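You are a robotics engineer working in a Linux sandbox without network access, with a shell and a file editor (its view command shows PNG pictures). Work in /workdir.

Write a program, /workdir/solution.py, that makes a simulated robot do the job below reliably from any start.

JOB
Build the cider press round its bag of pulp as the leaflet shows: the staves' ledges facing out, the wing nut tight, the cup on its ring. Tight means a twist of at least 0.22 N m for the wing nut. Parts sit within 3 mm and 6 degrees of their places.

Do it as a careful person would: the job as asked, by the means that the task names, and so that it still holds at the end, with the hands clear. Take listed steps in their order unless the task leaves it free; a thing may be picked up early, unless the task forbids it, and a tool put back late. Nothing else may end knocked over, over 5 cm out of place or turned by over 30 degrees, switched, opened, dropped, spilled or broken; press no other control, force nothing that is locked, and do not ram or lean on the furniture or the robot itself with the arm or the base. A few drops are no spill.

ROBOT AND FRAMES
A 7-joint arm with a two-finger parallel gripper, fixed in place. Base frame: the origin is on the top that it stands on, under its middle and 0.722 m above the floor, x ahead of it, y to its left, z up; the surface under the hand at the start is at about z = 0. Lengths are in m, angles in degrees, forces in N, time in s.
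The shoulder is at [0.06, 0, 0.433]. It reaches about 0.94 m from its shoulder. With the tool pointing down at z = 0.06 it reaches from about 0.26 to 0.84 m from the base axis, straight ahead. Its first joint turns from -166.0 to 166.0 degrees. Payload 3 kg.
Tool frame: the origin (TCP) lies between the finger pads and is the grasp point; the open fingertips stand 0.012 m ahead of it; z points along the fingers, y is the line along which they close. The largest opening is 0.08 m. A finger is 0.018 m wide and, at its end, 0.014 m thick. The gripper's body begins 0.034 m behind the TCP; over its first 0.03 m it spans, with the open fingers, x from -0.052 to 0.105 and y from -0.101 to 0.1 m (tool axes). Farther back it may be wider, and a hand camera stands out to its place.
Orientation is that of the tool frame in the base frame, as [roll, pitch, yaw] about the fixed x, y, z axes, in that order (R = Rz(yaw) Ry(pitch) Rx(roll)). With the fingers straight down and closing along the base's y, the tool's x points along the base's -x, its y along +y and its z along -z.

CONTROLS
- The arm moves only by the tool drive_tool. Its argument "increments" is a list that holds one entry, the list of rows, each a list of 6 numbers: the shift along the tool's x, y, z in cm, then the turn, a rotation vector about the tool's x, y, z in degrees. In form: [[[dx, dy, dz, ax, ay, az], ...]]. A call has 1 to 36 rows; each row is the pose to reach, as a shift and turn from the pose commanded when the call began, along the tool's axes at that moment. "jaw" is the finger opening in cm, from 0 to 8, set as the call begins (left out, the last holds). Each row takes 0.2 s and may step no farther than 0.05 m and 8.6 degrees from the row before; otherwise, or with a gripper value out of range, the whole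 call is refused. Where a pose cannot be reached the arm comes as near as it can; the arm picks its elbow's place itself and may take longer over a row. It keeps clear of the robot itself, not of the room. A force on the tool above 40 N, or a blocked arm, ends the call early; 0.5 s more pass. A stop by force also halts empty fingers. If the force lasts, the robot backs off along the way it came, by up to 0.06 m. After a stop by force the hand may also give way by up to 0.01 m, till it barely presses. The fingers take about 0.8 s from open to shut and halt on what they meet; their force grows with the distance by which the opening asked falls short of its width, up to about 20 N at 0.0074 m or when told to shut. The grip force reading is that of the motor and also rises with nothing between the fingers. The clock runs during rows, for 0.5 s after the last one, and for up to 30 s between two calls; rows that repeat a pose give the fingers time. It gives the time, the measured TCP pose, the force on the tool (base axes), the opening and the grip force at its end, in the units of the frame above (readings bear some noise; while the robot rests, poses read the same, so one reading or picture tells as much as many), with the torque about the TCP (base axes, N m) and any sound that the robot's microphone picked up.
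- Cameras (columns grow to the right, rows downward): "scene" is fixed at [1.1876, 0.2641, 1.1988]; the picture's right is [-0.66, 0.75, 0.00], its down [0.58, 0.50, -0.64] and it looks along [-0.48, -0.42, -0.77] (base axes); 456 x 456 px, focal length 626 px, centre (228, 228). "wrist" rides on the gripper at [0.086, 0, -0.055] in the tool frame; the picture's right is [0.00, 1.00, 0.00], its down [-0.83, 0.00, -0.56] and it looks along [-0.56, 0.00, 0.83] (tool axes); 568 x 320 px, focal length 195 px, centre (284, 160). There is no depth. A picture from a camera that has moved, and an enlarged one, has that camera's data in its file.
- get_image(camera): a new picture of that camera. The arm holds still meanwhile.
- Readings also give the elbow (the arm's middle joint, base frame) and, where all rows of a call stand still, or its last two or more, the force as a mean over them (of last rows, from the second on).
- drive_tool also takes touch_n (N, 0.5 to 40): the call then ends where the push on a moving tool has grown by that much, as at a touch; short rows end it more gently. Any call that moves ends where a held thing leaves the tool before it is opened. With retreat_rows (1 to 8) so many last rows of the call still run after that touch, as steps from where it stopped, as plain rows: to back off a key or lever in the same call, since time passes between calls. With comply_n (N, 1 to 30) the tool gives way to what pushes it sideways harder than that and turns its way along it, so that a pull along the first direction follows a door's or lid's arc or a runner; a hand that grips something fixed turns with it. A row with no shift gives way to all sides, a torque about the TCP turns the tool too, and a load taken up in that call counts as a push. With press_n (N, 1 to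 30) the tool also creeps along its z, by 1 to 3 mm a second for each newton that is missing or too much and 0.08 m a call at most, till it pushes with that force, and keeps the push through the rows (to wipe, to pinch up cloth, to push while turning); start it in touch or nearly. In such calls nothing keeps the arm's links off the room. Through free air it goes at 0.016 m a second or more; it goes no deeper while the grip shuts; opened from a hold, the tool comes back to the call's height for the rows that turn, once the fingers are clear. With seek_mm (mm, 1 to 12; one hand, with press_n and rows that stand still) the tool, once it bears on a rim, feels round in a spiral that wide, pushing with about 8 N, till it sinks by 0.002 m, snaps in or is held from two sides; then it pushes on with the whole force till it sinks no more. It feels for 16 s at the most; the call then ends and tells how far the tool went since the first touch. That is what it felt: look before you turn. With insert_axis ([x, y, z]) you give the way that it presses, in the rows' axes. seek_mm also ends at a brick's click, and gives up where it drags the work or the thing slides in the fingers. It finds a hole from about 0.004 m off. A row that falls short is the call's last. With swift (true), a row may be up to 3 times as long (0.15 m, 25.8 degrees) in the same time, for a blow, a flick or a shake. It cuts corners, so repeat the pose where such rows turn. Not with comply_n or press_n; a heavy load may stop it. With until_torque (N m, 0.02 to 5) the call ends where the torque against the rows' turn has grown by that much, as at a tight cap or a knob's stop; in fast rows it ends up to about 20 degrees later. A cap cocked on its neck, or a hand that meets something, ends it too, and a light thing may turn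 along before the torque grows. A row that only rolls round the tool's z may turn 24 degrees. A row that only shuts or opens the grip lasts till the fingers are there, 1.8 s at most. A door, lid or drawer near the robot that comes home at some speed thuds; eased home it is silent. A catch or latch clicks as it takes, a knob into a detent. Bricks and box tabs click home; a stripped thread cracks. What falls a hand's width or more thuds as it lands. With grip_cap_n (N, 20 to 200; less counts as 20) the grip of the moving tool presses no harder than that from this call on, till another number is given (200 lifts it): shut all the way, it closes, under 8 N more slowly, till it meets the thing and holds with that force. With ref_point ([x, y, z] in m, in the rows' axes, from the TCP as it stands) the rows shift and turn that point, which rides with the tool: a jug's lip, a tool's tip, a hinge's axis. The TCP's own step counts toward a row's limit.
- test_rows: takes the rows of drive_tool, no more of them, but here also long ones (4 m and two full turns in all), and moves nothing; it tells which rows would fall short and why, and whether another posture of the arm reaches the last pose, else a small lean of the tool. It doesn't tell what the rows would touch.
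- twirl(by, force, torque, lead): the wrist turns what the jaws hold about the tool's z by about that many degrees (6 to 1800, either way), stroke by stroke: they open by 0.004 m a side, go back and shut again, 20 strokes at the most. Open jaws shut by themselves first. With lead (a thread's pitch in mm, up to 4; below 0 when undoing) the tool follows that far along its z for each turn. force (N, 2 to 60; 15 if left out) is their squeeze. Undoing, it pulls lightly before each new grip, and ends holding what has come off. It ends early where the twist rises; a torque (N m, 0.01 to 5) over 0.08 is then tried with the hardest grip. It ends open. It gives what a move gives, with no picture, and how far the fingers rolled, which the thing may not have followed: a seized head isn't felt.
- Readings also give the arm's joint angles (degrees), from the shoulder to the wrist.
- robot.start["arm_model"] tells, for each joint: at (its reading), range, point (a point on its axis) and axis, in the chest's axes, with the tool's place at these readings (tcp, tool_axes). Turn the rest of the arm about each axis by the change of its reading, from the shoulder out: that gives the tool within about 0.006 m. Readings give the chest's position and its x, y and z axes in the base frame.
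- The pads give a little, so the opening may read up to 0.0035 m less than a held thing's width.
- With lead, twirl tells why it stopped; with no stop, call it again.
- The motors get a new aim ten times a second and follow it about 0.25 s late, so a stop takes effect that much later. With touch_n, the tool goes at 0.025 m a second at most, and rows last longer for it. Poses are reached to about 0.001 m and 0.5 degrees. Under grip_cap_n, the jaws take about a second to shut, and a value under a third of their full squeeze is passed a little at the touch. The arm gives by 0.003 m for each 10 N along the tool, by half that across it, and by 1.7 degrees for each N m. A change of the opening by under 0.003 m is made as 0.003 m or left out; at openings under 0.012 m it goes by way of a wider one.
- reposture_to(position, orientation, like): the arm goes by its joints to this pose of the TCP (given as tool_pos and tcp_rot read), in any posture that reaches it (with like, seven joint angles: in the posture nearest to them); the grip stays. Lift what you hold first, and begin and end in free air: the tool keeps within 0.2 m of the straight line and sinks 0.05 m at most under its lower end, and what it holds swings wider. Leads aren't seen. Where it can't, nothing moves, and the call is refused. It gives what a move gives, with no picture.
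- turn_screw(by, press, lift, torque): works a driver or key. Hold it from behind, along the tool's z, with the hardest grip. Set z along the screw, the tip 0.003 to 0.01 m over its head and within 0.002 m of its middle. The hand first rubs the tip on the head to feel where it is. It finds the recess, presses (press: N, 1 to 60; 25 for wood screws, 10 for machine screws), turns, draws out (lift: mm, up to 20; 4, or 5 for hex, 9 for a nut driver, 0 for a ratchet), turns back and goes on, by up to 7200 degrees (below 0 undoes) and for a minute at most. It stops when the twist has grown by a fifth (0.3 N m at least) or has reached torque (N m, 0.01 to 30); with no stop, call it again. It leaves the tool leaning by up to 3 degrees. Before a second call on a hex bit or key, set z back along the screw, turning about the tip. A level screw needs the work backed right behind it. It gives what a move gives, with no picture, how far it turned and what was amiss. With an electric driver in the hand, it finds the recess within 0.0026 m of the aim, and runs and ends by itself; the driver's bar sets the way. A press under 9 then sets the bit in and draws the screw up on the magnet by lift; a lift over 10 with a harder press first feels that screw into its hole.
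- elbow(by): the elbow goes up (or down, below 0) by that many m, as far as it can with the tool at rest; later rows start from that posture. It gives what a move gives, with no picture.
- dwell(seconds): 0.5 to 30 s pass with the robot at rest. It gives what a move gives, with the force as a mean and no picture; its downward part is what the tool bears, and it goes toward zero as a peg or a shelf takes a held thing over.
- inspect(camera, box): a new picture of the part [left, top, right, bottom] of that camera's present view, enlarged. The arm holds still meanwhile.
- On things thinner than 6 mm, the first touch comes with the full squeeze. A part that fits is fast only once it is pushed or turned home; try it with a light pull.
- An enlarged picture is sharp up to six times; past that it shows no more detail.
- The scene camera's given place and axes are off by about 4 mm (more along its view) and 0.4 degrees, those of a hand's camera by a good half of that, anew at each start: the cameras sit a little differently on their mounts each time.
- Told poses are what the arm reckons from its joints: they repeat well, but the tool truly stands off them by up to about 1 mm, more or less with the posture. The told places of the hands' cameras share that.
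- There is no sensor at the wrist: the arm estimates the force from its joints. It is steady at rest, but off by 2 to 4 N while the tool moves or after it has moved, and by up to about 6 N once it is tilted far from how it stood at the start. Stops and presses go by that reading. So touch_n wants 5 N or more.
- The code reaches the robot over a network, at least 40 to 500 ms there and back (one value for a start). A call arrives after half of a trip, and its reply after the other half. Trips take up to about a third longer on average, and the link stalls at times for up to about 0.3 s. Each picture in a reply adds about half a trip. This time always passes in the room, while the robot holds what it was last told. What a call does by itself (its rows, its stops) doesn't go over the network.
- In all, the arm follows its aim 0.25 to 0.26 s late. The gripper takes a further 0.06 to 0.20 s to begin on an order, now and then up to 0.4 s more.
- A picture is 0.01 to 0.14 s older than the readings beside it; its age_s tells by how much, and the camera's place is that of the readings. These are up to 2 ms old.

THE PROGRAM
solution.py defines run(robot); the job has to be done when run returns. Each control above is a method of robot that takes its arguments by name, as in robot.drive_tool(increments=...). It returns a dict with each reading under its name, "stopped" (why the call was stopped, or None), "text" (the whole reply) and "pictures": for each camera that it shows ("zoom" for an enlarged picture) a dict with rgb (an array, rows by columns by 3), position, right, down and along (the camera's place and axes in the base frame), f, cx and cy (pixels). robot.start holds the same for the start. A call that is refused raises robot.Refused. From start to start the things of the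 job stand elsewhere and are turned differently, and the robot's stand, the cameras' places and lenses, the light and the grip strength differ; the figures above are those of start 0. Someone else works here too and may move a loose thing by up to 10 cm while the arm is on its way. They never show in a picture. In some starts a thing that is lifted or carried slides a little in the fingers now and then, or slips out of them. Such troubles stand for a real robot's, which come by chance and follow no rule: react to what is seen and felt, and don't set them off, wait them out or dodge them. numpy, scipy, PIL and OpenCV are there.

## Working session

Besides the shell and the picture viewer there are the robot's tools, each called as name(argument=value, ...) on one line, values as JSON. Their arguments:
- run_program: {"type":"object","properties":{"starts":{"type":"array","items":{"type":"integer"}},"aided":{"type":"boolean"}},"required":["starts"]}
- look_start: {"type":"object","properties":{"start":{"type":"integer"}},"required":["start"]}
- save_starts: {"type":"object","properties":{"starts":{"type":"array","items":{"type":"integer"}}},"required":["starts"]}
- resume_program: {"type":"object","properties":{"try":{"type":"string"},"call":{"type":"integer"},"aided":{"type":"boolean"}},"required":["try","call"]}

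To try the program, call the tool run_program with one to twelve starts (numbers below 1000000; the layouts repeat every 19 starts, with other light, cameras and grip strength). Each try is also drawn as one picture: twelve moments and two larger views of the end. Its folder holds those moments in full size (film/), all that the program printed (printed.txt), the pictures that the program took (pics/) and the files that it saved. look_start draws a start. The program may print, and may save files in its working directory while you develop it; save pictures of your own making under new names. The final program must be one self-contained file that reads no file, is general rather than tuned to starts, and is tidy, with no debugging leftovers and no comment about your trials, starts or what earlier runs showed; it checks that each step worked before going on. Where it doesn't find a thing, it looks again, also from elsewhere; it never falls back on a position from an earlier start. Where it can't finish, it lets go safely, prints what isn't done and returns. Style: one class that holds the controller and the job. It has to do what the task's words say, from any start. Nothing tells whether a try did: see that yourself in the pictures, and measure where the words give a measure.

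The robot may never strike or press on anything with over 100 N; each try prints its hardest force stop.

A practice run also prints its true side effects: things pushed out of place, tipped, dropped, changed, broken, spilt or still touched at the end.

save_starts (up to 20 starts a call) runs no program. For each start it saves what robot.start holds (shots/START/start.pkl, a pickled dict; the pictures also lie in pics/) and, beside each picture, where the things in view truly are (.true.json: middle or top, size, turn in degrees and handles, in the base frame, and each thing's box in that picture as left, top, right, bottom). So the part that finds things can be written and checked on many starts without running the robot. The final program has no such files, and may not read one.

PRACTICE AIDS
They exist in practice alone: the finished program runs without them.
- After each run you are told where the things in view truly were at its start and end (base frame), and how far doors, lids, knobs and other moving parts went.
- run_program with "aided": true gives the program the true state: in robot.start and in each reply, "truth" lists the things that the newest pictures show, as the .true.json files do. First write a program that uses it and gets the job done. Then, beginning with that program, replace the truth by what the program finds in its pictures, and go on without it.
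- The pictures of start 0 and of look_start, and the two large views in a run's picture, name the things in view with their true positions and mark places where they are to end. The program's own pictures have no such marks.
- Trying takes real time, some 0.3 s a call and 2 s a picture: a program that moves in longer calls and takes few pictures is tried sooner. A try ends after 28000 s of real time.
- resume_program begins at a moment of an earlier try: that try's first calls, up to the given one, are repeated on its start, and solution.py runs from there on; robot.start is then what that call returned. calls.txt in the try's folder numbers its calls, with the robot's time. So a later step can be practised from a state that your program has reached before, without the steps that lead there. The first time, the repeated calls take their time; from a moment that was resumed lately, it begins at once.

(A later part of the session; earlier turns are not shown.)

run_program(starts=[181,182,183,184,185,186,187,188,189,190,191,192])

```text
start 181: the program ran to its end; ended at 1946 s after 1085 calls; force stops 0; side effects: none; picture: runs/056_start181/film.png
truly, at the start (base frame, m): press stand middle [0.301, 0.333, 0.12], turned -89.0 degrees; stave middle [0.071, 0.777, 0.007], turned 74.0 degrees; stave middle [0.252, 0.684, 0.062], turned 19.0 degrees; stave middle [0.448, 0.606, 0.062], turned -80.0 degrees; stave middle [0.213, 0.507, 0.062], turned -5.0 degrees; stave middle [0.205, 0.79, 0.062], turned 61.0 degrees; stave middle [0.169, 0.435, 0.062], turned -49.0 degrees; stave middle [0.081, 0.346, 0.007], turned 119.0 degrees; stave middle [0.159, 0.236, 0.062], turned 163.0 degrees; hoop middle [0.357, 0.626, 0.017], turned -89.0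 degrees; half plate middle [0.213, 0.14, 0.023], turned -89.0 degrees; half plate middle [0.214, 0.058, 0.023], turned -89.0 degrees; packing block middle [0.145, 0.327, 0.019], turned 25.0 degrees; iron disc middle [0.195, -0.031, 0.015], turned -89.0 degrees; enamel cup middle [0.372, 0.068, 0.027], turned 93.0 degrees; wing nut middle [0.359, -0.09, 0.022], turned 105.0 degrees
truly, at the end (base frame, m): press stand middle [0.3, 0.332, 0.12], turned -90.0 degrees; stave middle [0.258, 0.402, 0.128], turned -135.0 degrees; stave middle [0.3, 0.42, 0.128], turned 180.0 degrees; stave middle [0.36, 0.359, 0.128], turned 90.0 degrees; stave middle [0.24, 0.36, 0.128], turned -90.0 degrees; stave middle [0.3, 0.3, 0.128], turned 0.0 degrees; stave middle [0.343, 0.317, 0.128], turned 46.0 degrees; stave middle [0.258, 0.317, 0.128], turned -45.0 degrees; stave middle [0.343, 0.402, 0.128], turned 135.0 degrees; hoop middle [0.3, 0.359, 0.166], turned 90.0 degrees; half plate middle [0.3, 0.33, 0.169], turned -90.0 degrees; half plate middle [0.3, 0.388, 0.169], turned 90.0 degrees; packing block middle [0.282, 0.359, 0.193], turned 91.0 degrees; packing block middle [0.318, 0.359, 0.193], turned -90.0 degrees; iron disc middle [0.3, 0.359, 0.209], turned -17.0 degrees; enamel cup middle [0.3, 0.242, 0.045], turned 105.0 degrees
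Setback: a part was not where it had been.
Setback: a part was not where it had been.
Setback: no free way for the arm.
Setback: no free way for the arm.
Setback: no free way for the arm.
The press is built and its wing nut is tight.

start 182: the program ran to its end; ended at 1529 s after 1001 calls; force stops 0; side effects: none; picture: runs/056_start182/film.png
truly, at the start (base frame, m): press stand middle [0.504, 0.085, 0.12], turned -136.0 degrees; stave middle [0.572, 0.367, 0.062], turned -58.0 degrees; stave middle [0.617, 0.327, 0.062], turned -130.0 degrees; stave middle [0.684, 0.235, 0.062], turned -38.0 degrees; stave middle [0.713, 0.304, 0.062], turned 49.0 degrees; stave middle [0.851, 0.309, 0.062], turned -169.0 degrees; stave middle [0.458, 0.242, 0.062], turned 29.0 degrees; stave middle [0.554, 0.453, 0.007], turned -152.0 degrees; stave middle [0.757, 0.451, 0.062], turned -22.0 degrees; hoop middle [0.775, 0.159, 0.017], turned 53.0 degrees; half plate middle [0.304, 0.017, 0.023], turned -136.0 degrees; half plate middle [0.244, -0.04, 0.023], turned -136.0 degrees; packing block middle [0.645, 0.039, 0.019], turned 56.0 degrees; packing block middle [0.279, -0.29, 0.019], turned -152.0 degrees; iron disc middle [0.139, -0.175, 0.015], turned 57.0 degrees; enamel cup middle [0.298, 0.133, 0.024], turned 101.0 degrees
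truly, at the end (base frame, m): press stand middle [0.504, 0.085, 0.12], turned -136.0 degrees; stave middle [0.523, 0.044, 0.128], turned -1.0 degrees; stave middle [0.482, 0.148, 0.128], turned -137.0 degrees; stave middle [0.567, 0.146, 0.128], turned 134.0 degrees; stave middle [0.566, 0.061, 0.128], turned 44.0 degrees; stave middle [0.584, 0.103, 0.128], turned 90.0 degrees; stave middle [0.525, 0.164, 0.128], turned 179.0 degrees; stave middle [0.464, 0.105, 0.128], turned -91.0 degrees; stave middle [0.48, 0.063, 0.128], turned -46.0 degrees; hoop middle [0.524, 0.104, 0.166], turned -137.0 degrees; half plate middle [0.504, 0.085, 0.169], turned -136.0 degrees; half plate middle [0.544, 0.124, 0.169], turned 44.0 degrees; packing block middle [0.511, 0.117, 0.193], turned 44.0 degrees; packing block middle [0.537, 0.091, 0.193], turned 44.0 degrees; iron disc middle [0.523, 0.104, 0.209], turned 136.0 degrees; enamel cup middle [0.44, 0.023, 0.045], turned 14.0 degrees
Setback: the stave slipped out of the fingers.
Setback: the stave slipped out of the fingers.
Setback: the stave slipped out of the fingers.
The press is built and its wing nut is tight.

start 183: the program ran to its end; ended at 2142 s after 1236 calls; force stops 1, the hardest at 40 N; side effects: none; picture: runs/056_start183/film.png
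truly, at the start (base frame, m): press stand middle [0.307, 0.265, 0.12], turned -90.0 degrees; stave middle [0.171, 0.611, 0.062], turned 22.0 degrees; stave middle [0.144, 0.462, 0.062], turned 139.0 degrees; stave middle [0.343, 0.432, 0.062], turned 146.0 degrees; stave middle [0.129, 0.26, 0.053], turned -105.0 degrees; stave middle [0.345, 0.495, 0.062], turned -145.0 degrees; stave middle [0.394, 0.438, 0.062], turned -70.0 degrees; stave middle [0.182, 0.377, 0.062], turned -100.0 degrees; stave middle [0.157, 0.298, 0.062], turned -179.0 degrees; hoop middle [0.38, 0.637, 0.017], turned 102.0 degrees; half plate middle [0.218, 0.073, 0.023], turned -90.0 degrees; half plate middle [0.27, -0.19, 0.023], turned -27.0 degrees; packing block middle [0.331, 0.082, 0.019], turned -108.0 degrees; packing block middle [0.169, 0.181, 0.019], turned -128.0 degrees; iron disc middle [0.402, 0.023, 0.015], turned 106.0 degrees; enamel cup middle [0.248, -0.079, 0.027], turned -99.0 degrees
truly, at the end (base frame, m): press stand middle [0.307, 0.265, 0.12], turned -90.0 degrees; stave middle [0.307, 0.232, 0.128], turned 0.0 degrees; stave middle [0.35, 0.25, 0.128], turned 45.0 degrees; stave middle [0.246, 0.292, 0.128], turned -90.0 degrees; stave middle [0.264, 0.249, 0.128], turned -45.0 degrees; stave middle [0.367, 0.293, 0.128], turned 90.0 degrees; stave middle [0.307, 0.353, 0.128], turned -180.0 degrees; stave middle [0.349, 0.335, 0.128], turned 135.0 degrees; stave middle [0.264, 0.335, 0.128], turned -135.0 degrees; hoop middle [0.306, 0.292, 0.166], turned -90.0 degrees; half plate middle [0.307, 0.322, 0.169], turned 90.0 degrees; half plate middle [0.307, 0.264, 0.169], turned -90.0 degrees; packing block middle [0.324, 0.294, 0.193], turned -91.0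 degrees; packing block middle [0.288, 0.293, 0.193], turned 90.0 degrees; iron disc middle [0.306, 0.292, 0.209], turned 54.0 degrees; enamel cup middle [0.307, 0.176, 0.045], turned -92.0 degrees
Setback: the stave slipped out of the fingers.
Setback: a part was not where it had been.
Setback: the stave slid in the fingers.
Setback: the stave slipped out of the fingers.
Setback: the stave slid in the fingers.
Setback: the hand has too little room at a block.
Setback: the hand did not get where it was to go: None.
Setback: no free way for the arm.
Setback: a block does not sit as it should.
Setback: the disc slipped out of the fingers.
The press is built and its wing nut is tight.

start 184: the program ran to its end; ended at 1493 s after 791 calls; force stops 0; side effects: none; picture: runs/056_start184/film.png
truly, at the start (base frame, m): press stand middle [0.324, 0.294, 0.12], turned -1.0 degrees; stave middle [0.184, 0.434, 0.062], turned 101.0 degrees; stave middle [0.151, 0.703, 0.062], turned 179.0 degrees; stave middle [0.22, 0.632, 0.062], turned 64.0 degrees; stave middle [0.357, 0.533, 0.062], turned -84.0 degrees; stave middle [0.141, 0.651, 0.062], turned -10.0 degrees; stave middle [0.377, 0.593, 0.062], turned -111.0 degrees; stave middle [0.438, 0.428, 0.062], turned 111.0 degrees; stave middle [0.152, 0.799, 0.062], turned 37.0 degrees; hoop middle [0.363, 0.745, 0.017], turned 75.0 degrees; half plate middle [0.216, 0.143, 0.023], turned -90.0 degrees; half plate middle [0.302, -0.116, 0.023], turned 0.0 degrees; packing block middle [0.398, -0.073, 0.019], turned 149.0 degrees; packing block middle [0.161, 0.279, 0.019], turned -87.0 degrees; iron disc middle [0.197, -0.027, 0.015], turned -90.0 degrees; enamel cup middle [0.286, 0.005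, 0.027], turned 47.0 degrees
truly, at the end (base frame, m): press stand middle [0.324, 0.294, 0.12], turned -2.0 degrees; stave middle [0.338, 0.251, 0.128], turned 43.0 degrees; stave middle [0.299, 0.355, 0.128], turned 178.0 degrees; stave middle [0.294, 0.235, 0.128], turned -2.0 degrees; stave middle [0.256, 0.339, 0.128], turned -137.0 degrees; stave middle [0.341, 0.336, 0.128], turned 133.0 degrees; stave middle [0.237, 0.297, 0.128], turned -92.0 degrees; stave middle [0.253, 0.253, 0.128], turned -47.0 degrees; stave middle [0.357, 0.293, 0.128], turned 88.0 degrees; hoop middle [0.296, 0.295, 0.166], turned 178.0 degrees; half plate middle [0.268, 0.295, 0.169], turned 178.0 degrees; half plate middle [0.326, 0.294, 0.169], turned -2.0 degrees; packing block middle [0.297, 0.313, 0.193], turned -2.0 degrees; packing block middle [0.296, 0.278, 0.193], turned 177.0 degrees; iron disc middle [0.297, 0.295, 0.209], turned -74.0 degrees; enamel cup middle [0.414, 0.291, 0.045], turned 89.0 degrees
Setback: the hand has too little room at a disc.
The press is built and its wing nut is tight.

start 185: the program ran to its end; ended at 1648 s after 947 calls; force stops 0; side effects: none; picture: runs/056_start185/film.png
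truly, at the start (base frame, m): press stand middle [0.517, 0.089, 0.12], turned -134.0 degrees; stave middle [0.619, 0.295, 0.062], turned 150.0 degrees; stave middle [0.502, 0.256, 0.062], turned -168.0 degrees; stave middle [0.435, 0.331, 0.016], turned -85.0 degrees; stave middle [0.731, 0.102, 0.062], turned -117.0 degrees; stave middle [0.618, 0.222, 0.062], turned 116.0 degrees; stave middle [0.791, 0.428, 0.062], turned 69.0 degrees; stave middle [0.662, 0.025, 0.062], turned -51.0 degrees; stave middle [0.378, 0.271, 0.007], turned 36.0 degrees; hoop middle [0.828, 0.286, 0.017], turned 54.0 degrees; half plate middle [0.322, 0.117, 0.023], turned -111.0 degrees; half plate middle [0.333, -0.022, 0.023], turned -58.0 degrees; packing block middle [0.373, -0.061, 0.019], turned -134.0 degrees; packing block middle [0.411, -0.098, 0.019], turned -134.0 degrees; iron disc middle [0.342, -0.173, 0.015], turned -15.0 degrees; enamel cup middle [0.479, -0.109, 0.027], turned -111.0 degrees
truly, at the end (base frame, m): press stand middle [0.517, 0.089, 0.12], turned -134.0 degrees; stave middle [0.58, 0.067, 0.128], turned 46.0 degrees; stave middle [0.493, 0.151, 0.128], turned -135.0 degrees; stave middle [0.535, 0.169, 0.128], turned -179.0 degrees; stave middle [0.495, 0.065, 0.128], turned -44.0 degrees; stave middle [0.578, 0.152, 0.128], turned 136.0 degrees; stave middle [0.538, 0.048, 0.128], turned 1.0 degrees; stave middle [0.597, 0.109, 0.128], turned 90.0 degrees; stave middle [0.476, 0.108, 0.128], turned -89.0 degrees; hoop middle [0.537, 0.109, 0.166], turned -134.0 degrees; half plate middle [0.516, 0.088, 0.169], turned -134.0 degrees; half plate middle [0.557, 0.13, 0.169], turned 46.0 degrees; packing block middle [0.524, 0.122, 0.193], turned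 46.0 degrees; packing block middle [0.55, 0.096, 0.193], turned 46.0 degrees; iron disc middle [0.537, 0.109, 0.209], turned -134.0 degrees; enamel cup middle [0.455, 0.026, 0.045], turned -8.0 degrees
Setback: a part was not where it had been.
The press is built and its wing nut is tight.

start 186: the program ran to its end; ended at 1605 s after 989 calls; force stops 0; side effects: none; picture: runs/056_start186/film.png
truly, at the start (base frame, m): press stand middle [0.307, 0.345, 0.12], turned -90.0 degrees; stave middle [0.077, 0.735, 0.007], turned -104.0 degrees; stave middle [0.25, 0.807, 0.062], turned 68.0 degrees; stave middle [0.149, 0.773, 0.062], turned 136.0 degrees; stave middle [0.302, 0.543, 0.062], turned -130.0 degrees; stave middle [0.385, 0.731, 0.062], turned -172.0 degrees; stave middle [0.43, 0.474, 0.062], turned 12.0 degrees; stave middle [0.194, 0.772, 0.062], turned 58.0 degrees; stave middle [0.445, 0.399, 0.062], turned 140.0 degrees; hoop middle [0.443, 0.593, 0.017], turned 11.0 degrees; half plate middle [0.217, 0.154, 0.023], turned -90.0 degrees; half plate middle [0.272, -0.085, 0.023], turned -80.0 degrees; packing block middle [0.356, 0.154, 0.019], turned -19.0 degrees; packing block middle [0.436, 0.196, 0.019], turned -84.0 degrees; iron disc middle [0.168, 0.247, 0.015], turned -70.0 degrees; enamel cup middle [0.28, 0.003, 0.027], turned -90.0 degrees
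truly, at the end (base frame, m): press stand middle [0.306, 0.345, 0.12], turned -91.0 degrees; stave middle [0.264, 0.416, 0.128], turned -136.0 degrees; stave middle [0.349, 0.33, 0.128], turned 44.0 degrees; stave middle [0.367, 0.372, 0.128], turned 88.0 degrees; stave middle [0.246, 0.374, 0.128], turned -91.0 degrees; stave middle [0.35, 0.415, 0.128], turned 134.0 degrees; stave middle [0.308, 0.433, 0.128], turned 179.0 degrees; stave middle [0.306, 0.313, 0.128], turned -1.0 degrees; stave middle [0.263, 0.331, 0.128], turned -46.0 degrees; hoop middle [0.306, 0.374, 0.166], turned -91.0 degrees; half plate middle [0.306, 0.344, 0.169], turned -91.0 degrees; half plate middle [0.306, 0.402, 0.169], turned 90.0 degrees; packing block middle [0.324, 0.373, 0.193], turned 88.0 degrees; packing block middle [0.288, 0.373, 0.193], turned 90.0 degrees; iron disc middle [0.306, 0.373, 0.209], turned 14.0 degrees; enamel cup middle [0.305, 0.257, 0.045], turned -161.0 degrees
Setback: the stave slipped out of the fingers.
Setback: the stave slid in the fingers.
Setback: the hand has too little room at a disc.
Setback: the cup slid in the fingers.
The press is built and its wing nut is tight.

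start 187: the program ran to its end; ended at 1530 s after 981 calls; force stops 1, the hardest at 40 N; side effects: none; picture: runs/056_start187/film.png
truly, at the start (base frame, m): press stand middle [0.296, 0.34, 0.12], turned -91.0 degrees; stave middle [0.142, 0.632, 0.062], turned 146.0 degrees; stave middle [0.185, 0.809, 0.062], turned 52.0 degrees; stave middle [0.273, 0.493, 0.062], turned -116.0 degrees; stave middle [0.431, 0.426, 0.062], turned -36.0 degrees; stave middle [0.223, 0.576, 0.062], turned -58.0 degrees; stave middle [0.34, 0.77, 0.062], turned 22.0 degrees; stave middle [0.141, 0.543, 0.062], turned 32.0 degrees; stave middle [0.266, 0.778, 0.062], turned 115.0 degrees; hoop middle [0.425, 0.619, 0.017], turned -50.0 degrees; half plate middle [0.142, 0.334, 0.023], turned 7.0 degrees; half plate middle [0.226, 0.108, 0.023], turned 172.0 degrees; packing block middle [0.294, 0.132, 0.019], turned -91.0 degrees; packing block middle [0.391, 0.16, 0.019], turned 36.0 degrees; iron disc middle [0.179, -0.02, 0.015], turned -91.0 degrees; enamel cup middle [0.264, -0.119, 0.027], turned -17.0 degrees
truly, at the end (base frame, m): press stand middle [0.296, 0.34, 0.12], turned -92.0 degrees; stave middle [0.299, 0.427, 0.128], turned 178.0 degrees; stave middle [0.357, 0.365, 0.128], turned 88.0 degrees; stave middle [0.338, 0.323, 0.128], turned 43.0 degrees; stave middle [0.255, 0.411, 0.128], turned -137.0 degrees; stave middle [0.236, 0.369, 0.128], turned -92.0 degrees; stave middle [0.294, 0.307, 0.128], turned -2.0 degrees; stave middle [0.341, 0.408, 0.128], turned 133.0 degrees; stave middle [0.252, 0.326, 0.128], turned -47.0 degrees; hoop middle [0.297, 0.367, 0.166], turned 88.0 degrees; half plate middle [0.296, 0.338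, 0.169], turned -92.0 degrees; half plate middle [0.297, 0.397, 0.169], turned 88.0 degrees; packing block middle [0.278, 0.368, 0.193], turned 88.0 degrees; packing block middle [0.313, 0.366, 0.193], turned -92.0 degrees; iron disc middle [0.297, 0.366, 0.209], turned -21.0 degrees; enamel cup middle [0.291, 0.25, 0.045], turned -39.0 degrees
Setback: the stave slid in the fingers.
Setback: the stave slid in the fingers.
Setback: a part was not where it had been.
The press is built and its wing nut is tight.

start 188: the program ran to its end; ended at 1883 s after 1101 calls; force stops 0; side effects: none; picture: runs/056_start188/film.png
truly, at the start (base frame, m): press stand middle [0.299, 0.347, 0.12], turned -90.0 degrees; stave middle [0.181, 0.775, 0.062], turned -155.0 degrees; stave middle [0.161, 0.699, 0.062], turned 162.0 degrees; stave middle [0.29, 0.772, 0.062], turned 180.0 degrees; stave middle [0.337, 0.516, 0.062], turned 5.0 degrees; stave middle [0.234, 0.501, 0.062], turned -33.0 degrees; stave middle [0.282, 0.808, 0.062], turned -99.0 degrees; stave middle [0.067, 0.77, 0.007], turned -99.0 degrees; stave middle [0.171, 0.368, 0.062], turned -118.0 degrees; hoop middle [0.422, 0.695, 0.017], turned -108.0 degrees; half plate middle [0.209, 0.156, 0.023], turned -90.0 degrees; half plate middle [0.122, 0.27, 0.021], turned 128.0 degrees; packing block middle [0.301, 0.14, 0.019], turned -90.0 degrees; packing block middle [0.281, -0.017, 0.019], turned -166.0 degrees; iron disc middle [0.256, -0.104, 0.015], turned 113.0 degrees; enamel cup middle [0.406, -0.031, 0.027], turned 100.0 degrees
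truly, at the end (base frame, m): press stand middle [0.3, 0.347, 0.12], turned -91.0 degrees; stave middle [0.299, 0.314, 0.128], turned 0.0 degrees; stave middle [0.361, 0.374, 0.128], turned 89.0 degrees; stave middle [0.344, 0.416, 0.128], turned 134.0 degrees; stave middle [0.301, 0.435, 0.128], turned 179.0 degrees; stave middle [0.258, 0.418, 0.128], turned -136.0 degrees; stave middle [0.342, 0.331, 0.128], turned 44.0 degrees; stave middle [0.257, 0.332, 0.128], turned -46.0 degrees; stave middle [0.24, 0.375, 0.128], turned -91.0 degrees; hoop middle [0.3, 0.374, 0.166], turned 89.0 degrees; half plate middle [0.299, 0.346, 0.169], turned -91.0 degrees; half plate middle [0.301, 0.404, 0.169], turned 90.0 degrees; packing block middle [0.318, 0.374, 0.193], turned 89.0 degrees; packing block middle [0.282, 0.375, 0.193], turned -90.0 degrees; iron disc middle [0.3, 0.374, 0.209], turned 172.0 degrees; enamel cup middle [0.297, 0.259, 0.045], turned -149.0 degrees
Setback: the stave slid in the fingers.
Setback: the stave slipped out of the fingers.
Setback: the hand did not get where it was to go: None.
Setback: the hand did not get where it was to go: None.
Setback: the half plate slid in the fingers.
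The press is built and its wing nut is tight.

start 189: the program ran to its end; ended at 1769 s after 984 calls; force stops 0; side effects: none; picture: runs/056_start189/film.png
truly, at the start (base frame, m): press stand middle [0.453, 0.034, 0.12], turned -135.0 degrees; stave middle [0.63, 0.318, 0.062], turned -120.0 degrees; stave middle [0.368, 0.16, 0.062], turned 69.0 degrees; stave middle [0.437, 0.206, 0.062], turned -146.0 degrees; stave middle [0.252, 0.165, 0.016], turned -29.0 degrees; stave middle [0.54, 0.34, 0.062], turned -94.0 degrees; stave middle [0.699, 0.428, 0.062], turned 46.0 degrees; stave middle [0.428, 0.323, 0.016], turned -158.0 degrees; stave middle [0.66, 0.366, 0.062], turned -113.0 degrees; hoop middle [0.797, 0.293, 0.017], turned 20.0 degrees; half plate middle [0.078, -0.241, 0.023], turned -63.0 degrees; half plate middle [0.194, -0.094, 0.023], turned -135.0 degrees; packing block middle [0.281, -0.056, 0.019], turned -80.0 degrees; packing block middle [0.251, 0.051, 0.019], turned 50.0 degrees; iron disc middle [0.38, -0.172, 0.015], turned 23.0 degrees; enamel cup middle [0.19, -0.187, 0.027], turned -135.0 degrees
truly, at the end (base frame, m): press stand middle [0.453, 0.034, 0.12], turned -135.0 degrees; stave middle [0.515, 0.096, 0.128], turned 135.0 degrees; stave middle [0.533, 0.053, 0.128], turned 90.0 degrees; stave middle [0.472, -0.007, 0.128], turned 0.0 degrees; stave middle [0.412, 0.054, 0.128], turned -90.0 degrees; stave middle [0.43, 0.097, 0.128], turned -135.0 degrees; stave middle [0.429, 0.011, 0.128], turned -45.0 degrees; stave middle [0.473, 0.114, 0.128], turned 179.0 degrees; stave middle [0.515, 0.011, 0.128], turned 44.0 degrees; hoop middle [0.472, 0.053, 0.166], turned -135.0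 degrees; half plate middle [0.493, 0.074, 0.169], turned 45.0 degrees; half plate middle [0.452, 0.033, 0.169], turned -136.0 degrees; packing block middle [0.485, 0.04, 0.193], turned 45.0 degrees; packing block middle [0.46, 0.066, 0.193], turned 45.0 degrees; iron disc middle [0.472, 0.053, 0.209], turned 80.0 degrees; enamel cup middle [0.39, -0.029, 0.045], turned -147.0 degrees
Setback: the half plate slipped out of the fingers.
Setback: a part was not where it had been.
Setback: the wing nut slipped out of the fingers.
The press is built and its wing nut is tight.

start 190: the program ran to its end; ended at 1680 s after 1062 calls; force stops 0; side effects: none; picture: runs/056_start190/film.png
truly, at the start (base frame, m): press stand middle [0.391, -0.297, 0.12], turned 179.0 degrees; stave middle [0.863, -0.202, 0.062], turned -141.0 degrees; stave middle [0.489, -0.188, 0.062], turned 172.0 degrees; stave middle [0.526, -0.436, 0.062], turned 2.0 degrees; stave middle [0.622, -0.452, 0.062], turned -120.0 degrees; stave middle [0.596, -0.068, 0.007], turned 180.0 degrees; stave middle [0.751, -0.128, 0.053], turned -167.0 degrees; stave middle [0.709, -0.386, 0.062], turned 76.0 degrees; stave middle [0.537, -0.07, 0.007], turned -28.0 degrees; hoop middle [0.816, -0.361, 0.017], turned 86.0 degrees; half plate middle [0.2, -0.204, 0.023], turned 179.0 degrees; half plate middle [0.118, -0.203, 0.023], turned 179.0 degrees; packing block middle [-0.005, -0.281, 0.019], turned -7.0 degrees; packing block middle [0.142, -0.363, 0.019], turned 113.0 degrees; iron disc middle [0.03, -0.181, 0.015], turned 179.0 degrees; enamel cup middle [0.327, -0.141, 0.027], turned -73.0 degrees
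truly, at the end (base frame, m): press stand middle [0.39, -0.297, 0.12], turned 178.0 degrees; stave middle [0.357, -0.296, 0.128], turned -92.0 degrees; stave middle [0.419, -0.238, 0.128], turned 178.0 degrees; stave middle [0.461, -0.257, 0.128], turned 133.0 degrees; stave middle [0.478, -0.3, 0.128], turned 89.0 degrees; stave middle [0.374, -0.34, 0.128], turned -47.0 degrees; stave middle [0.376, -0.255, 0.128], turned -137.0 degrees; stave middle [0.416, -0.358, 0.128], turned -2.0 degrees; stave middle [0.459, -0.342, 0.128], turned 43.0 degrees; hoop middle [0.418, -0.298, 0.166], turned -1.0 degrees; half plate middle [0.388, -0.298, 0.169], turned 178.0 degrees; half plate middle [0.446, -0.299, 0.169], turned -2.0 degrees; packing block middle [0.418, -0.281, 0.193], turned 178.0 degrees; packing block middle [0.417, -0.316, 0.193], turned 180.0 degrees; iron disc middle [0.417, -0.298, 0.209], turned -113.0 degrees; enamel cup middle [0.301, -0.294, 0.045], turned 73.0 degrees
Setback: no free way for the arm.
Setback: the stave slipped out of the fingers.
Setback: the stave slid in the fingers.
Setback: the stave slid in the fingers.
Setback: the fingers did not come down on a stave as they should.
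Setback: the disc slid in the fingers.
The press is built and its wing nut is tight.

start 191: the program ran to its end; ended at 1506 s after 922 calls; force stops 0; side effects: none; picture: runs/056_start191/film.png
truly, at the start (base frame, m): press stand middle [0.291, 0.252, 0.12], turned -91.0 degrees; stave middle [0.151, 0.363, 0.062], turned -87.0 degrees; stave middle [0.275, 0.6, 0.062], turned -80.0 degrees; stave middle [0.409, 0.333, 0.062], turned -107.0 degrees; stave middle [0.134, 0.279, 0.062], turned 82.0 degrees; stave middle [0.154, 0.672, 0.062], turned -146.0 degrees; stave middle [0.282, 0.681, 0.062], turned -180.0 degrees; stave middle [0.06, 0.488, 0.007], turned 106.0 degrees; stave middle [0.217, 0.669, 0.062], turned -57.0 degrees; hoop middle [0.419, 0.589, 0.017], turned 19.0 degrees; half plate middle [0.198, 0.062, 0.023], turned -91.0 degrees; half plate middle [0.197, -0.02, 0.023], turned -91.0 degrees; packing block middle [0.277, -0.011, 0.019], turned -90.0 degrees; packing block middle [0.323, 0.096, 0.019], turned 6.0 degrees; iron disc middle [0.048, 0.274, 0.006], turned -62.0 degrees; enamel cup middle [0.264, -0.153, 0.027], turned -35.0 degrees
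truly, at the end (base frame, m): press stand middle [0.291, 0.252, 0.12], turned -91.0 degrees; stave middle [0.333, 0.237, 0.128], turned 44.0 degrees; stave middle [0.231, 0.281, 0.128], turned -91.0 degrees; stave middle [0.334, 0.322, 0.128], turned 134.0 degrees; stave middle [0.248, 0.238, 0.128], turned -46.0 degrees; stave middle [0.292, 0.34, 0.128], turned 179.0 degrees; stave middle [0.29, 0.22, 0.128], turned -1.0 degrees; stave middle [0.249, 0.323, 0.128], turned -135.0 degrees; stave middle [0.351, 0.279, 0.128], turned 89.0 degrees; hoop middle [0.29, 0.279, 0.166], turned -91.0 degrees; half plate middle [0.291, 0.25, 0.169], turned -91.0 degrees; half plate middle [0.292, 0.309, 0.169], turned 89.0 degrees; packing block middle [0.309, 0.279, 0.193], turned 89.0 degrees; packing block middle [0.273, 0.28, 0.193], turned 89.0 degrees; iron disc middle [0.291, 0.279, 0.209], turned 116.0 degrees; enamel cup middle [0.288, 0.164, 0.045], turned -28.0 degrees
Setback: a part was not where it had been.
The press is built and its wing nut is tight.

start 192: the program ran to its end; ended at 1344 s after 917 calls; force stops 0; side effects: none; picture: runs/056_start192/film.png
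truly, at the start (base frame, m): press stand middle [0.152, 0.377, 0.118], turned 159.0 degrees; stave middle [0.137, 0.699, 0.062], turned -136.0 degrees; stave middle [0.331, 0.771, 0.062], turned 49.0 degrees; stave middle [0.268, 0.782, 0.062], turned 2.0 degrees; stave middle [0.201, 0.775, 0.062], turned 0.0 degrees; stave middle [0.201, 0.648, 0.062], turned -74.0 degrees; stave middle [0.39, 0.529, 0.062], turned -136.0 degrees; stave middle [0.391, 0.426, 0.062], turned 139.0 degrees; stave middle [0.375, 0.473, 0.062], turned 90.0 degrees; hoop middle [0.348, 0.647, 0.017], turned -90.0 degrees; half plate middle [0.188, 0.206, 0.023], turned -102.0 degrees; half plate middle [0.195, 0.082, 0.023], turned -90.0 degrees; packing block middle [0.355, 0.353, 0.019], turned 77.0 degrees; packing block middle [0.392, 0.156, 0.019], turned 70.0 degrees; iron disc middle [0.294, -0.092, 0.015], turned 28.0 degrees; enamel cup middle [0.307, 0.184, 0.027], turned -108.0 degrees
truly, at the end (base frame, m): press stand middle [0.151, 0.377, 0.118], turned 159.0 degrees; stave middle [0.198, 0.424, 0.127], turned 160.0 degrees; stave middle [0.12, 0.389, 0.125], turned -111.0 degrees; stave middle [0.155, 0.311, 0.126], turned -20.0 degrees; stave middle [0.233, 0.347, 0.128], turned 69.0 degrees; stave middle [0.122, 0.342, 0.125], turned -65.0 degrees; stave middle [0.201, 0.313, 0.127], turned 24.0 degrees; stave middle [0.152, 0.423, 0.125], turned -156.0 degrees; stave middle [0.231, 0.393, 0.128], turned 114.0 degrees; hoop middle [0.174, 0.368, 0.165], turned -21.0 degrees; half plate middle [0.202, 0.359, 0.168], turned -21.0 degrees; half plate middle [0.147, 0.378, 0.167], turned 160.0 degrees; packing block middle [0.169, 0.35, 0.191], turned -21.0 degrees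; packing block middle [0.181, 0.385, 0.192], turned 159.0 degrees; iron disc middle [0.173, 0.368, 0.207], turned 133.0 degrees; enamel cup middle [0.07, 0.409, 0.041], turned 3.0 degrees
Setback: the cup slid in the fingers.
The press is built and its wing nut is tight.
```

```bash
cd /workdir; cat tools/chk2.py; python3 tools/chk2.py <<'E'
181 300 332 120 -90; 258 402 128 300 420 128 360 359 128 240 360 128 300 300 128 343 317 128 258 317 128 343 402 128; 300 359 166 300 330 169 300 388 169 282 359 193 318 359 193 300 359 209 300 242 45
182 504 85 120 -136; 523 44 128 482 148 128 567 146 128 566 61 128 584 103 128 525 164 128 464 105 128 480 63 128; 524 104 166 504 85 169 544 124 169 511 117 193 537 91 193 523 104 209 440 23 45
183 307 265 120 -90; 307 232 128 350 250 128 246 292 128 264 249 128 367 293 128 307 353 128 349 335 128 264 335 128; 306 292 166 307 322 169 307 264 169 324 294 193 288 293 193 306 292 209 307 176 45
184 324 294 120 -2; 338 251 128 299 355 128 294 235 128 256 339 128 341 336 128 237 297 128 253 253 128 357 293 128; 296 295 166 268 295 169 326 294 169 297 313 193 296 278 193 297 295 209 414 291 45
185 517 89 120 -134; 580 67 128 493 151 128 535 169 128 495 65 128 578 152 128 538 48 128 597 109 128 476 108 128; 537 109 166 516 88 169 557 130 169 524 122 193 550 96 193 537 109 209 455 26 45
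186 306 345 120 -91; 264 416 128 349 330 128 367 372 128 246 374 128 350 415 128 308 433 128 306 313 128 263 331 128; 306 374 166 306 344 169 306 402 169 324 373 193 288 373 193 306 373 209 305 257 45
187 296 340 120 -92; 299 427 128 357 365 128 338 323 128 255 411 128 236 369 128 294 307 128 341 408 128 252 326 128; 297 367 166 296 338 169 297 397 169 278 368 193 313 366 193 297 366 209 291 250 45
188 300 347 120 -91; 299 314 128 361 374 128 344 416 128 301 435 128 258 418 128 342 331 128 257 332 128 240 375 128; 300 374 166 299 346 169 301 404 169 318 374 193 282 375 193 300 374 209 297 259 45
189 453 34 120 -135; 515 96 128 533 53 128 472 -7 128 412 54 128 430 97 128 429 11 128 473 114 128 515 11 128; 472 53 166 493 74 169 452 33 169 485 40 193 460 66 193 472 53 209 390 -29 45
190 390 -297 120 178; 357 -296 128 419 -238 128 461 -257 128 478 -300 128 374 -340 128 376 -255 128 416 -358 128 459 -342 128; 418 -298 166 388 -298 169 446 -299 169 418 -281 193 417 -316 193 417 -298 209 301 -294 45
191 291 252 120 -91; 333 237 128 231 281 128 334 322 128 248 238 128 292 340 128 290 220 128 249 323 128 351 279 128; 290 279 166 291 250 169 292 309 169 309 279 193 273 280 193 291 279 209 288 164 45
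192 151 377 118 159; 198 424 127 120 389 125 155 311 126 233 347 128 122 342 125 201 313 127 152 423 125 231 393 128; 174 368 165 202 359 168 147 378 167 169 350 191 181 385 192 173 368 207 70 409 41
E
```

```text
"""stdin: start; stand x y z yaw; 8 staves x y z; hoop x y z; 2 plates; 2 blocks; disc; cup (mm). Errors in the (tilted) stand's frame."""
import sys,numpy as np
for l in sys.stdin:
    v=np.array(l.replace(';',' ').split(),float)
    if not len(v): continue
    n,st,yaw,P=v[0],v[1:4],np.radians(v[4]),v[5:].reshape(-1,3); S=P[:8]; c=S.mean(0)
    g=np.linalg.lstsq(S[:,:2]-c[:2],S[:,2]-c[2],rcond=None)[0]; z=np.r_[-g,1]/np.linalg.norm(np.r_[-g,1])
    b=np.arctan2(*(S-c)[:,1::-1].T); yaw+=np.mean((b-yaw+np.pi/8)%(np.pi/4)-np.pi/8)
    x=np.array([np.cos(yaw),np.sin(yaw),0]); x-=z*(x@z); R=np.array([x,np.cross(z,x),z]); Q=(P-c)@R.T; o=(st-c)@R.T-(27.5,0,0)
    Q[:,:2]-=o[:2]/4
    e=[np.abs(np.hypot(*Q[:8,:2].T)-60.7).max(),np.hypot(*Q[8,:2]),*[np.hypot(abs(q[0])-29.3,q[1]) for q in Q[9:11]],*[np.hypot(abs(q[1])-18,q[0]) for q in Q[11:13]],np.hypot(*Q[13,:2]),np.hypot(Q[14,0]-117,Q[14,1])]
    print('%d tilt %.1f | stave %.1f hoop %.1f plates %.1f %.1f blocks %.1f %.1f disc %.1f cup %.1f'%(n,np.degrees(np.arccos(z[2])),*e),'| z',(Q[8:,2]+119).round().astype(int).tolist())
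181 tilt 0.0 | stave 1.1 hoop 0.6 plates 0.3 0.9 blocks 0.7 0.6 disc 0.6 cup 0.6 | z [157, 160, 160, 184, 184, 200, 36]
182 tilt 0.0 | stave 0.9 hoop 0.3 plates 1.7 1.1 blocks 0.4 0.7 disc 0.9 cup 0.4 | z [157, 160, 160, 184, 184, 200, 36]
183 tilt 0.0 | stave 0.7 hoop 0.9 plates 0.5 0.9 blocks 1.7 1.0 disc 0.9 cup 0.7 | z [157, 160, 160, 184, 184, 200, 36]
184 tilt 0.0 | stave 0.9 hoop 0.8 plates 1.0 0.1 blocks 0.4 1.1 disc 0.2 cup 0.3 | z [157, 160, 160, 184, 184, 200, 36]
185 tilt 0.0 | stave 0.6 hoop 0.7 plates 0.4 0.4 blocks 1.0 0.7 disc 0.7 cup 1.6 | z [157, 160, 160, 184, 184, 200, 36]
186 tilt 0.0 | stave 0.8 hoop 1.3 plates 0.4 1.0 blocks 0.7 0.6 disc 0.6 cup 1.1 | z [157, 160, 160, 184, 184, 200, 36]
187 tilt 0.0 | stave 0.8 hoop 0.4 plates 0.5 0.9 blocks 0.7 1.7 disc 1.2 cup 1.4 | z [157, 160, 160, 184, 184, 200, 36]
188 tilt 0.0 | stave 0.5 hoop 0.5 plates 1.2 0.4 blocks 0.3 0.4 disc 0.5 cup 2.2 | z [157, 160, 160, 184, 184, 200, 36]
189 tilt 0.0 | stave 0.6 hoop 0.7 plates 0.3 0.4 blocks 0.7 0.4 disc 0.7 cup 1.0 | z [157, 160, 160, 184, 184, 200, 36]
190 tilt 0.0 | stave 0.9 hoop 0.5 plates 0.7 0.8 blocks 0.9 0.1 disc 0.5 cup 1.1 | z [157, 160, 160, 184, 184, 200, 36]
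191 tilt 0.0 | stave 0.8 hoop 1.4 plates 0.7 0.5 blocks 0.6 0.2 disc 0.9 cup 1.8 | z [157, 160, 160, 184, 184, 200, 36]
192 tilt 1.6 | stave 0.8 hoop 1.4 plates 1.7 0.9 blocks 1.2 0.3 disc 1.3 cup 0.9 | z [158, 160, 160, 184, 185, 200, 37]
```

```bash
cd /workdir; python3 - <<'E'
import glob,re
nums=lambda l:[float(x) for x in re.findall(r'-?\d+\.\d*',l)]
for f in sorted(glob.glob('/workdir/runs/056_start*/log.txt')):
    L=open(f).read().split('\n'); cur=None; H=[];C=[];A=[]
    for l in L:
        if l.startswith('== '): cur=l.split()[2]
        if l.startswith('  in seat') and cur=='check': H.append(nums(l)[:2])
        if l.startswith('  in seat') and cur=='slide': C.append(nums(l)[:2])
        if l.startswith('  adjust') and cur=='slide': A.append(nums(l)[:2])
    lag=[round(nums(l)[0]) for l in L if l.startswith('    lag')]
    tq=[l for l in L if l.startswith('    nudged')]
    nz=[nums(l)[2] for l in L if 'final wing nut' in l]
    print(f[19:27],'hoop',H,'fin',[nums(l)[:2] for l in L if 'final hoop' in l],'| cup',C,'fin',[nums(l)[:2] for l in L if 'final cup' in l],'res',A[:2])
    print('      lags',lag[-11:],'n',len(tq),'torque',[nums(t)[2] for t in tq[-3:]],'grip',tq[-1].split()[-1],'z',nz, [l[:60] for l in L if 'STOP' in l])
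E
python3 tools/creep.py | grep ^056
```

```text
tart181/ hoop [[0.2, 0.2], [0.2, 0.2], [0.1, 0.3], [0.0, 0.3], [0.1, 0.2]] fin [[0.4, 0.3]] | cup [[117.9, 0.3]] fin [[118.3, 0.5]] res [[-0.94, -0.49], [-0.94, -0.49]]
      lags [0, 0, 1, 0, -1, 0, 1, 0, 0, 5, 41] n 9 torque [-0.17, 0.54, 0.93] grip 34.3 z [205.4] []
tart182/ hoop [[-0.6, -0.1], [-0.6, 0.3]] fin [[0.0, 0.3]] | cup [[117.6, 0.4]] fin [[117.5, 0.4]] res [[0.21, 0.42], [0.21, 0.42]]
      lags [0, 0, 0, 0, 1, 0, 0, 0, 0, 0, 6] n 7 torque [0.29, 0.36, 0.75] grip 25.1 z [205.2] ['  STOP 463.1 stopped in row 6: the held thing left the tool;', '  STOP 507.2 stopped in row 9: the held thing left the tool;', '  STOP 623.0 stopped in row 5: the held thing left the tool;']
tart183/ hoop [[0.1, -0.5], [-0.0, -0.7], [0.1, -0.6], [-0.1, -0.5], [0.0, -0.6], [-0.2, -0.5], [-0.1, -0.7], [-0.2, -0.6], [-0.2, -0.6], [-0.1, -0.7], [0.1, -0.5], [0.0, -0.6]] fin [[0.5, -0.3]] | cup [[116.0, 0.0]] fin [[116.3, -0.1]] res [[-0.54, 0.03], [-0.54, 0.03]]
      lags [-1, 0, 0, 0, 0, 0, 0, 0, 0, 3, 39] n 4 torque [0.16, 0.6, 0.41] grip 34.1 z [205.3] ['  STOP 260.0 stopped in row 5: the held thing left the tool;', '  STOP 650.7 stopped in row 4: the held thing left the tool;', '  STOP 1005.5 stopped in row 20: the arm was blocked (arm ne', '  STOP 1007.2 stopped in row 6: the arm was blocked (hand on', '  STOP 1449.3 stopped in row 3: the force on the tool passed', '  STOP 1629.6 stopped in row 5: the held thing left the tool']
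tart184/ hoop [[0.3, 0.2], [0.3, 0.3], [0.3, 0.2], [0.3, 0.2]] fin [[-0.4, 0.0]] | cup [] fin [[117.3, 0.4]] res []
      lags [0, 0, 0, 0, 0, 0, 0, 0, 0, 1, 41] n 4 torque [0.07, 1.13, 0.84] grip 42.1 z [205.6] []
tart185/ hoop [[0.2, 0.0], [0.2, -0.2]] fin [[-0.0, 0.1]] | cup [[115.9, -0.9]] fin [[115.9, -0.7]] res [[-0.23, 0.36], [-0.23, 0.36]]
      lags [0, 0, 0, 0, 0, 0, 0, 0, 0, 0, 25] n 4 torque [0.0, 0.07, -0.19] grip 41.4 z [205.2] []
tart186/ hoop [[0.9, 0.3], [-1.2, -0.7], [-1.1, -0.8], [-1.0, -0.8]] fin [[-0.7, -0.3]] | cup [[116.0, -0.0]] fin [[116.3, 0.5]] res [[0.04, 0.19], [0.04, 0.19]]
      lags [0, 0, 0, 0, 0, 0, 0, 0, 0, 0, 21] n 8 torque [-0.03, 0.07, 0.18] grip 37.8 z [205.6] ['  STOP 254.9 stopped in row 4: the held thing left the tool;']
tart187/ hoop [[0.4, 0.3], [0.3, 0.3], [-0.4, 1.0], [-0.9, 1.0]] fin [[-0.2, 0.7]] | cup [[117.4, -1.0]] fin [[117.8, -0.6]] res [[0.05, 0.39], [0.05, 0.39]]
      lags [0, 0, 0, 0, 0, 0, 0, 0, 0, 0, 23] n 9 torque [0.26, 0.0, 0.55] grip 40.4 z [205.4] ['  STOP 1475.2 stopped in row 1: the force on the tool passed']
tart188/ hoop [[-0.3, -0.0]] fin [[0.1, -0.1]] | cup [[115.7, -1.4]] fin [[116.3, -0.9]] res [[0.25, -0.14], [0.25, -0.14]]
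      lags [0, 0, 0, 0, 0, 0, 0, 0, 0, 0, 27] n 8 torque [-0.08, 0.0, 0.1] grip 35.1 z [205.4] ['  STOP 521.0 stopped in row 7: the held thing left the tool;']
tart189/ hoop [[0.0, 0.1], [-0.0, 0.2], [-0.1, -0.0], [-0.0, 0.0]] fin [[0.3, 0.2]] | cup [[116.3, 2.8], [116.5, 1.5]] fin [[116.7, 1.5]] res [[-0.1, 0.63], [-0.1, 0.63]]
      lags [0, 0, 0, 0, 0, 0, 0, 0, 0, 4, 41] n 6 torque [0.12, 0.37, 0.37] grip 26.9 z [205.1] ['  STOP 782.6 stopped in row 5: the held thing left the tool;', '  STOP 1297.0 the held thing left the tool; the commanded po']
tart190/ hoop [[-0.8, -0.1]] fin [[-0.2, 0.5]] | cup [[116.2, -0.6]] fin [[116.6, -0.1]] res [[0.12, 0.12], [0.12, 0.12]]
      lags [0, 0, 0, 0, 0, 0, 0, 0, 0, 0, 15] n 8 torque [0.01, 0.09, 0.35] grip 42.2 z [205.5] ['  STOP 309.3 the held thing left the tool; the commanded pos']
tart191/ hoop [[0.3, -0.6], [0.1, -0.7], [0.1, -0.5], [0.2, -0.7]] fin [[0.7, -0.4]] | cup [[116.2, -1.4]] fin [[116.8, -1.4]] res [[0.03, 0.34], [0.03, 0.34]]
      lags [0, 0, 0, 0, 0, -1, 1, 0, 0, 2, 40] n 8 torque [0.04, 0.67, 0.55] grip 31.4 z [205.4] []
tart192/ hoop [[0.8, 0.1], [0.9, 0.1], [0.7, 0.0], [0.8, 0.0]] fin [[1.5, 0.4]] | cup [[115.4, 1.3], [116.5, -0.3]] fin [[116.7, -0.6]] res [[-0.25, 0.15], [-0.25, 0.15]]
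      lags [0, 0, 0, 0, 0, 0, 0, 0, 0, 0, 13] n 8 torque [0.05, -0.01, -0.06] grip 26.4 z [205.3] []
056_181 yaw  -89 g 34 n 9  0.8  0.9  0.2 |  1.4 -0.2  0.2 |  0.0 -0.4  0.2 |  0.5  0.3 -0.1
056_182 yaw -136 g 25 n 7  0.8  0.5  0.2 |  0.5 -0.6  0.1 |  0.6  0.3 -0.3 |  0.7 -0.3  0.1
056_183 yaw  -90 g 34 n 4 -0.0  1.3  0.1 |  0.1  1.5 -0.3 | -0.3  0.0 -0.5 |  0.1  0.0 -0.1
056_184 yaw   -1 g 42 n 4  0.5  0.0  0.4 |  0.1  0.3  0.1 |  1.0  0.1  0.1 |  0.5  0.9 -1.2
056_185 yaw -134 g 42 n 4  0.1 -0.3 -0.2 | -0.1  0.2 -0.6 | -0.3  0.2  0.3 | -0.2 -0.6  0.0
056_186 yaw  -90 g 38 n 8 -0.3 -0.1  0.0 | -0.2  0.3 -0.1 | -0.8 -0.3  0.9 | -0.4  1.1  0.4
056_187 yaw  -91 g 40 n 9  0.0  0.0  0.0 |  0.0 -0.7  0.5 |  0.2 -0.1 -0.2 | -0.4  0.8  0.1
056_188 yaw  -90 g 35 n 8  0.3 -0.3 -0.2 |  0.1 -0.1  0.3 |  0.1  0.2  0.0 |  0.1  0.6 -0.2
056_189 yaw -135 g 26 n 6  0.3  0.4  0.0 |  0.1 -0.6  0.3 |  0.0 -0.1  0.3 |  0.3  0.2  0.1
056_190 yaw  179 g 42 n 8  0.4  0.8  0.4 |  0.5  0.3  0.4 |  0.0 -0.7  0.4 |  0.0  0.8  0.2
056_191 yaw  -91 g 31 n 8  0.5  0.3  0.2 |  0.4  1.1  0.5 | -0.3  0.3  0.1 |  0.4  0.6 -0.5
056_192 yaw  160 g 26 n 8 -0.5  0.1  0.1 | -0.2 -1.0  0.9 | -0.1  0.1  0.1 | -0.3  0.0  0.2
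```

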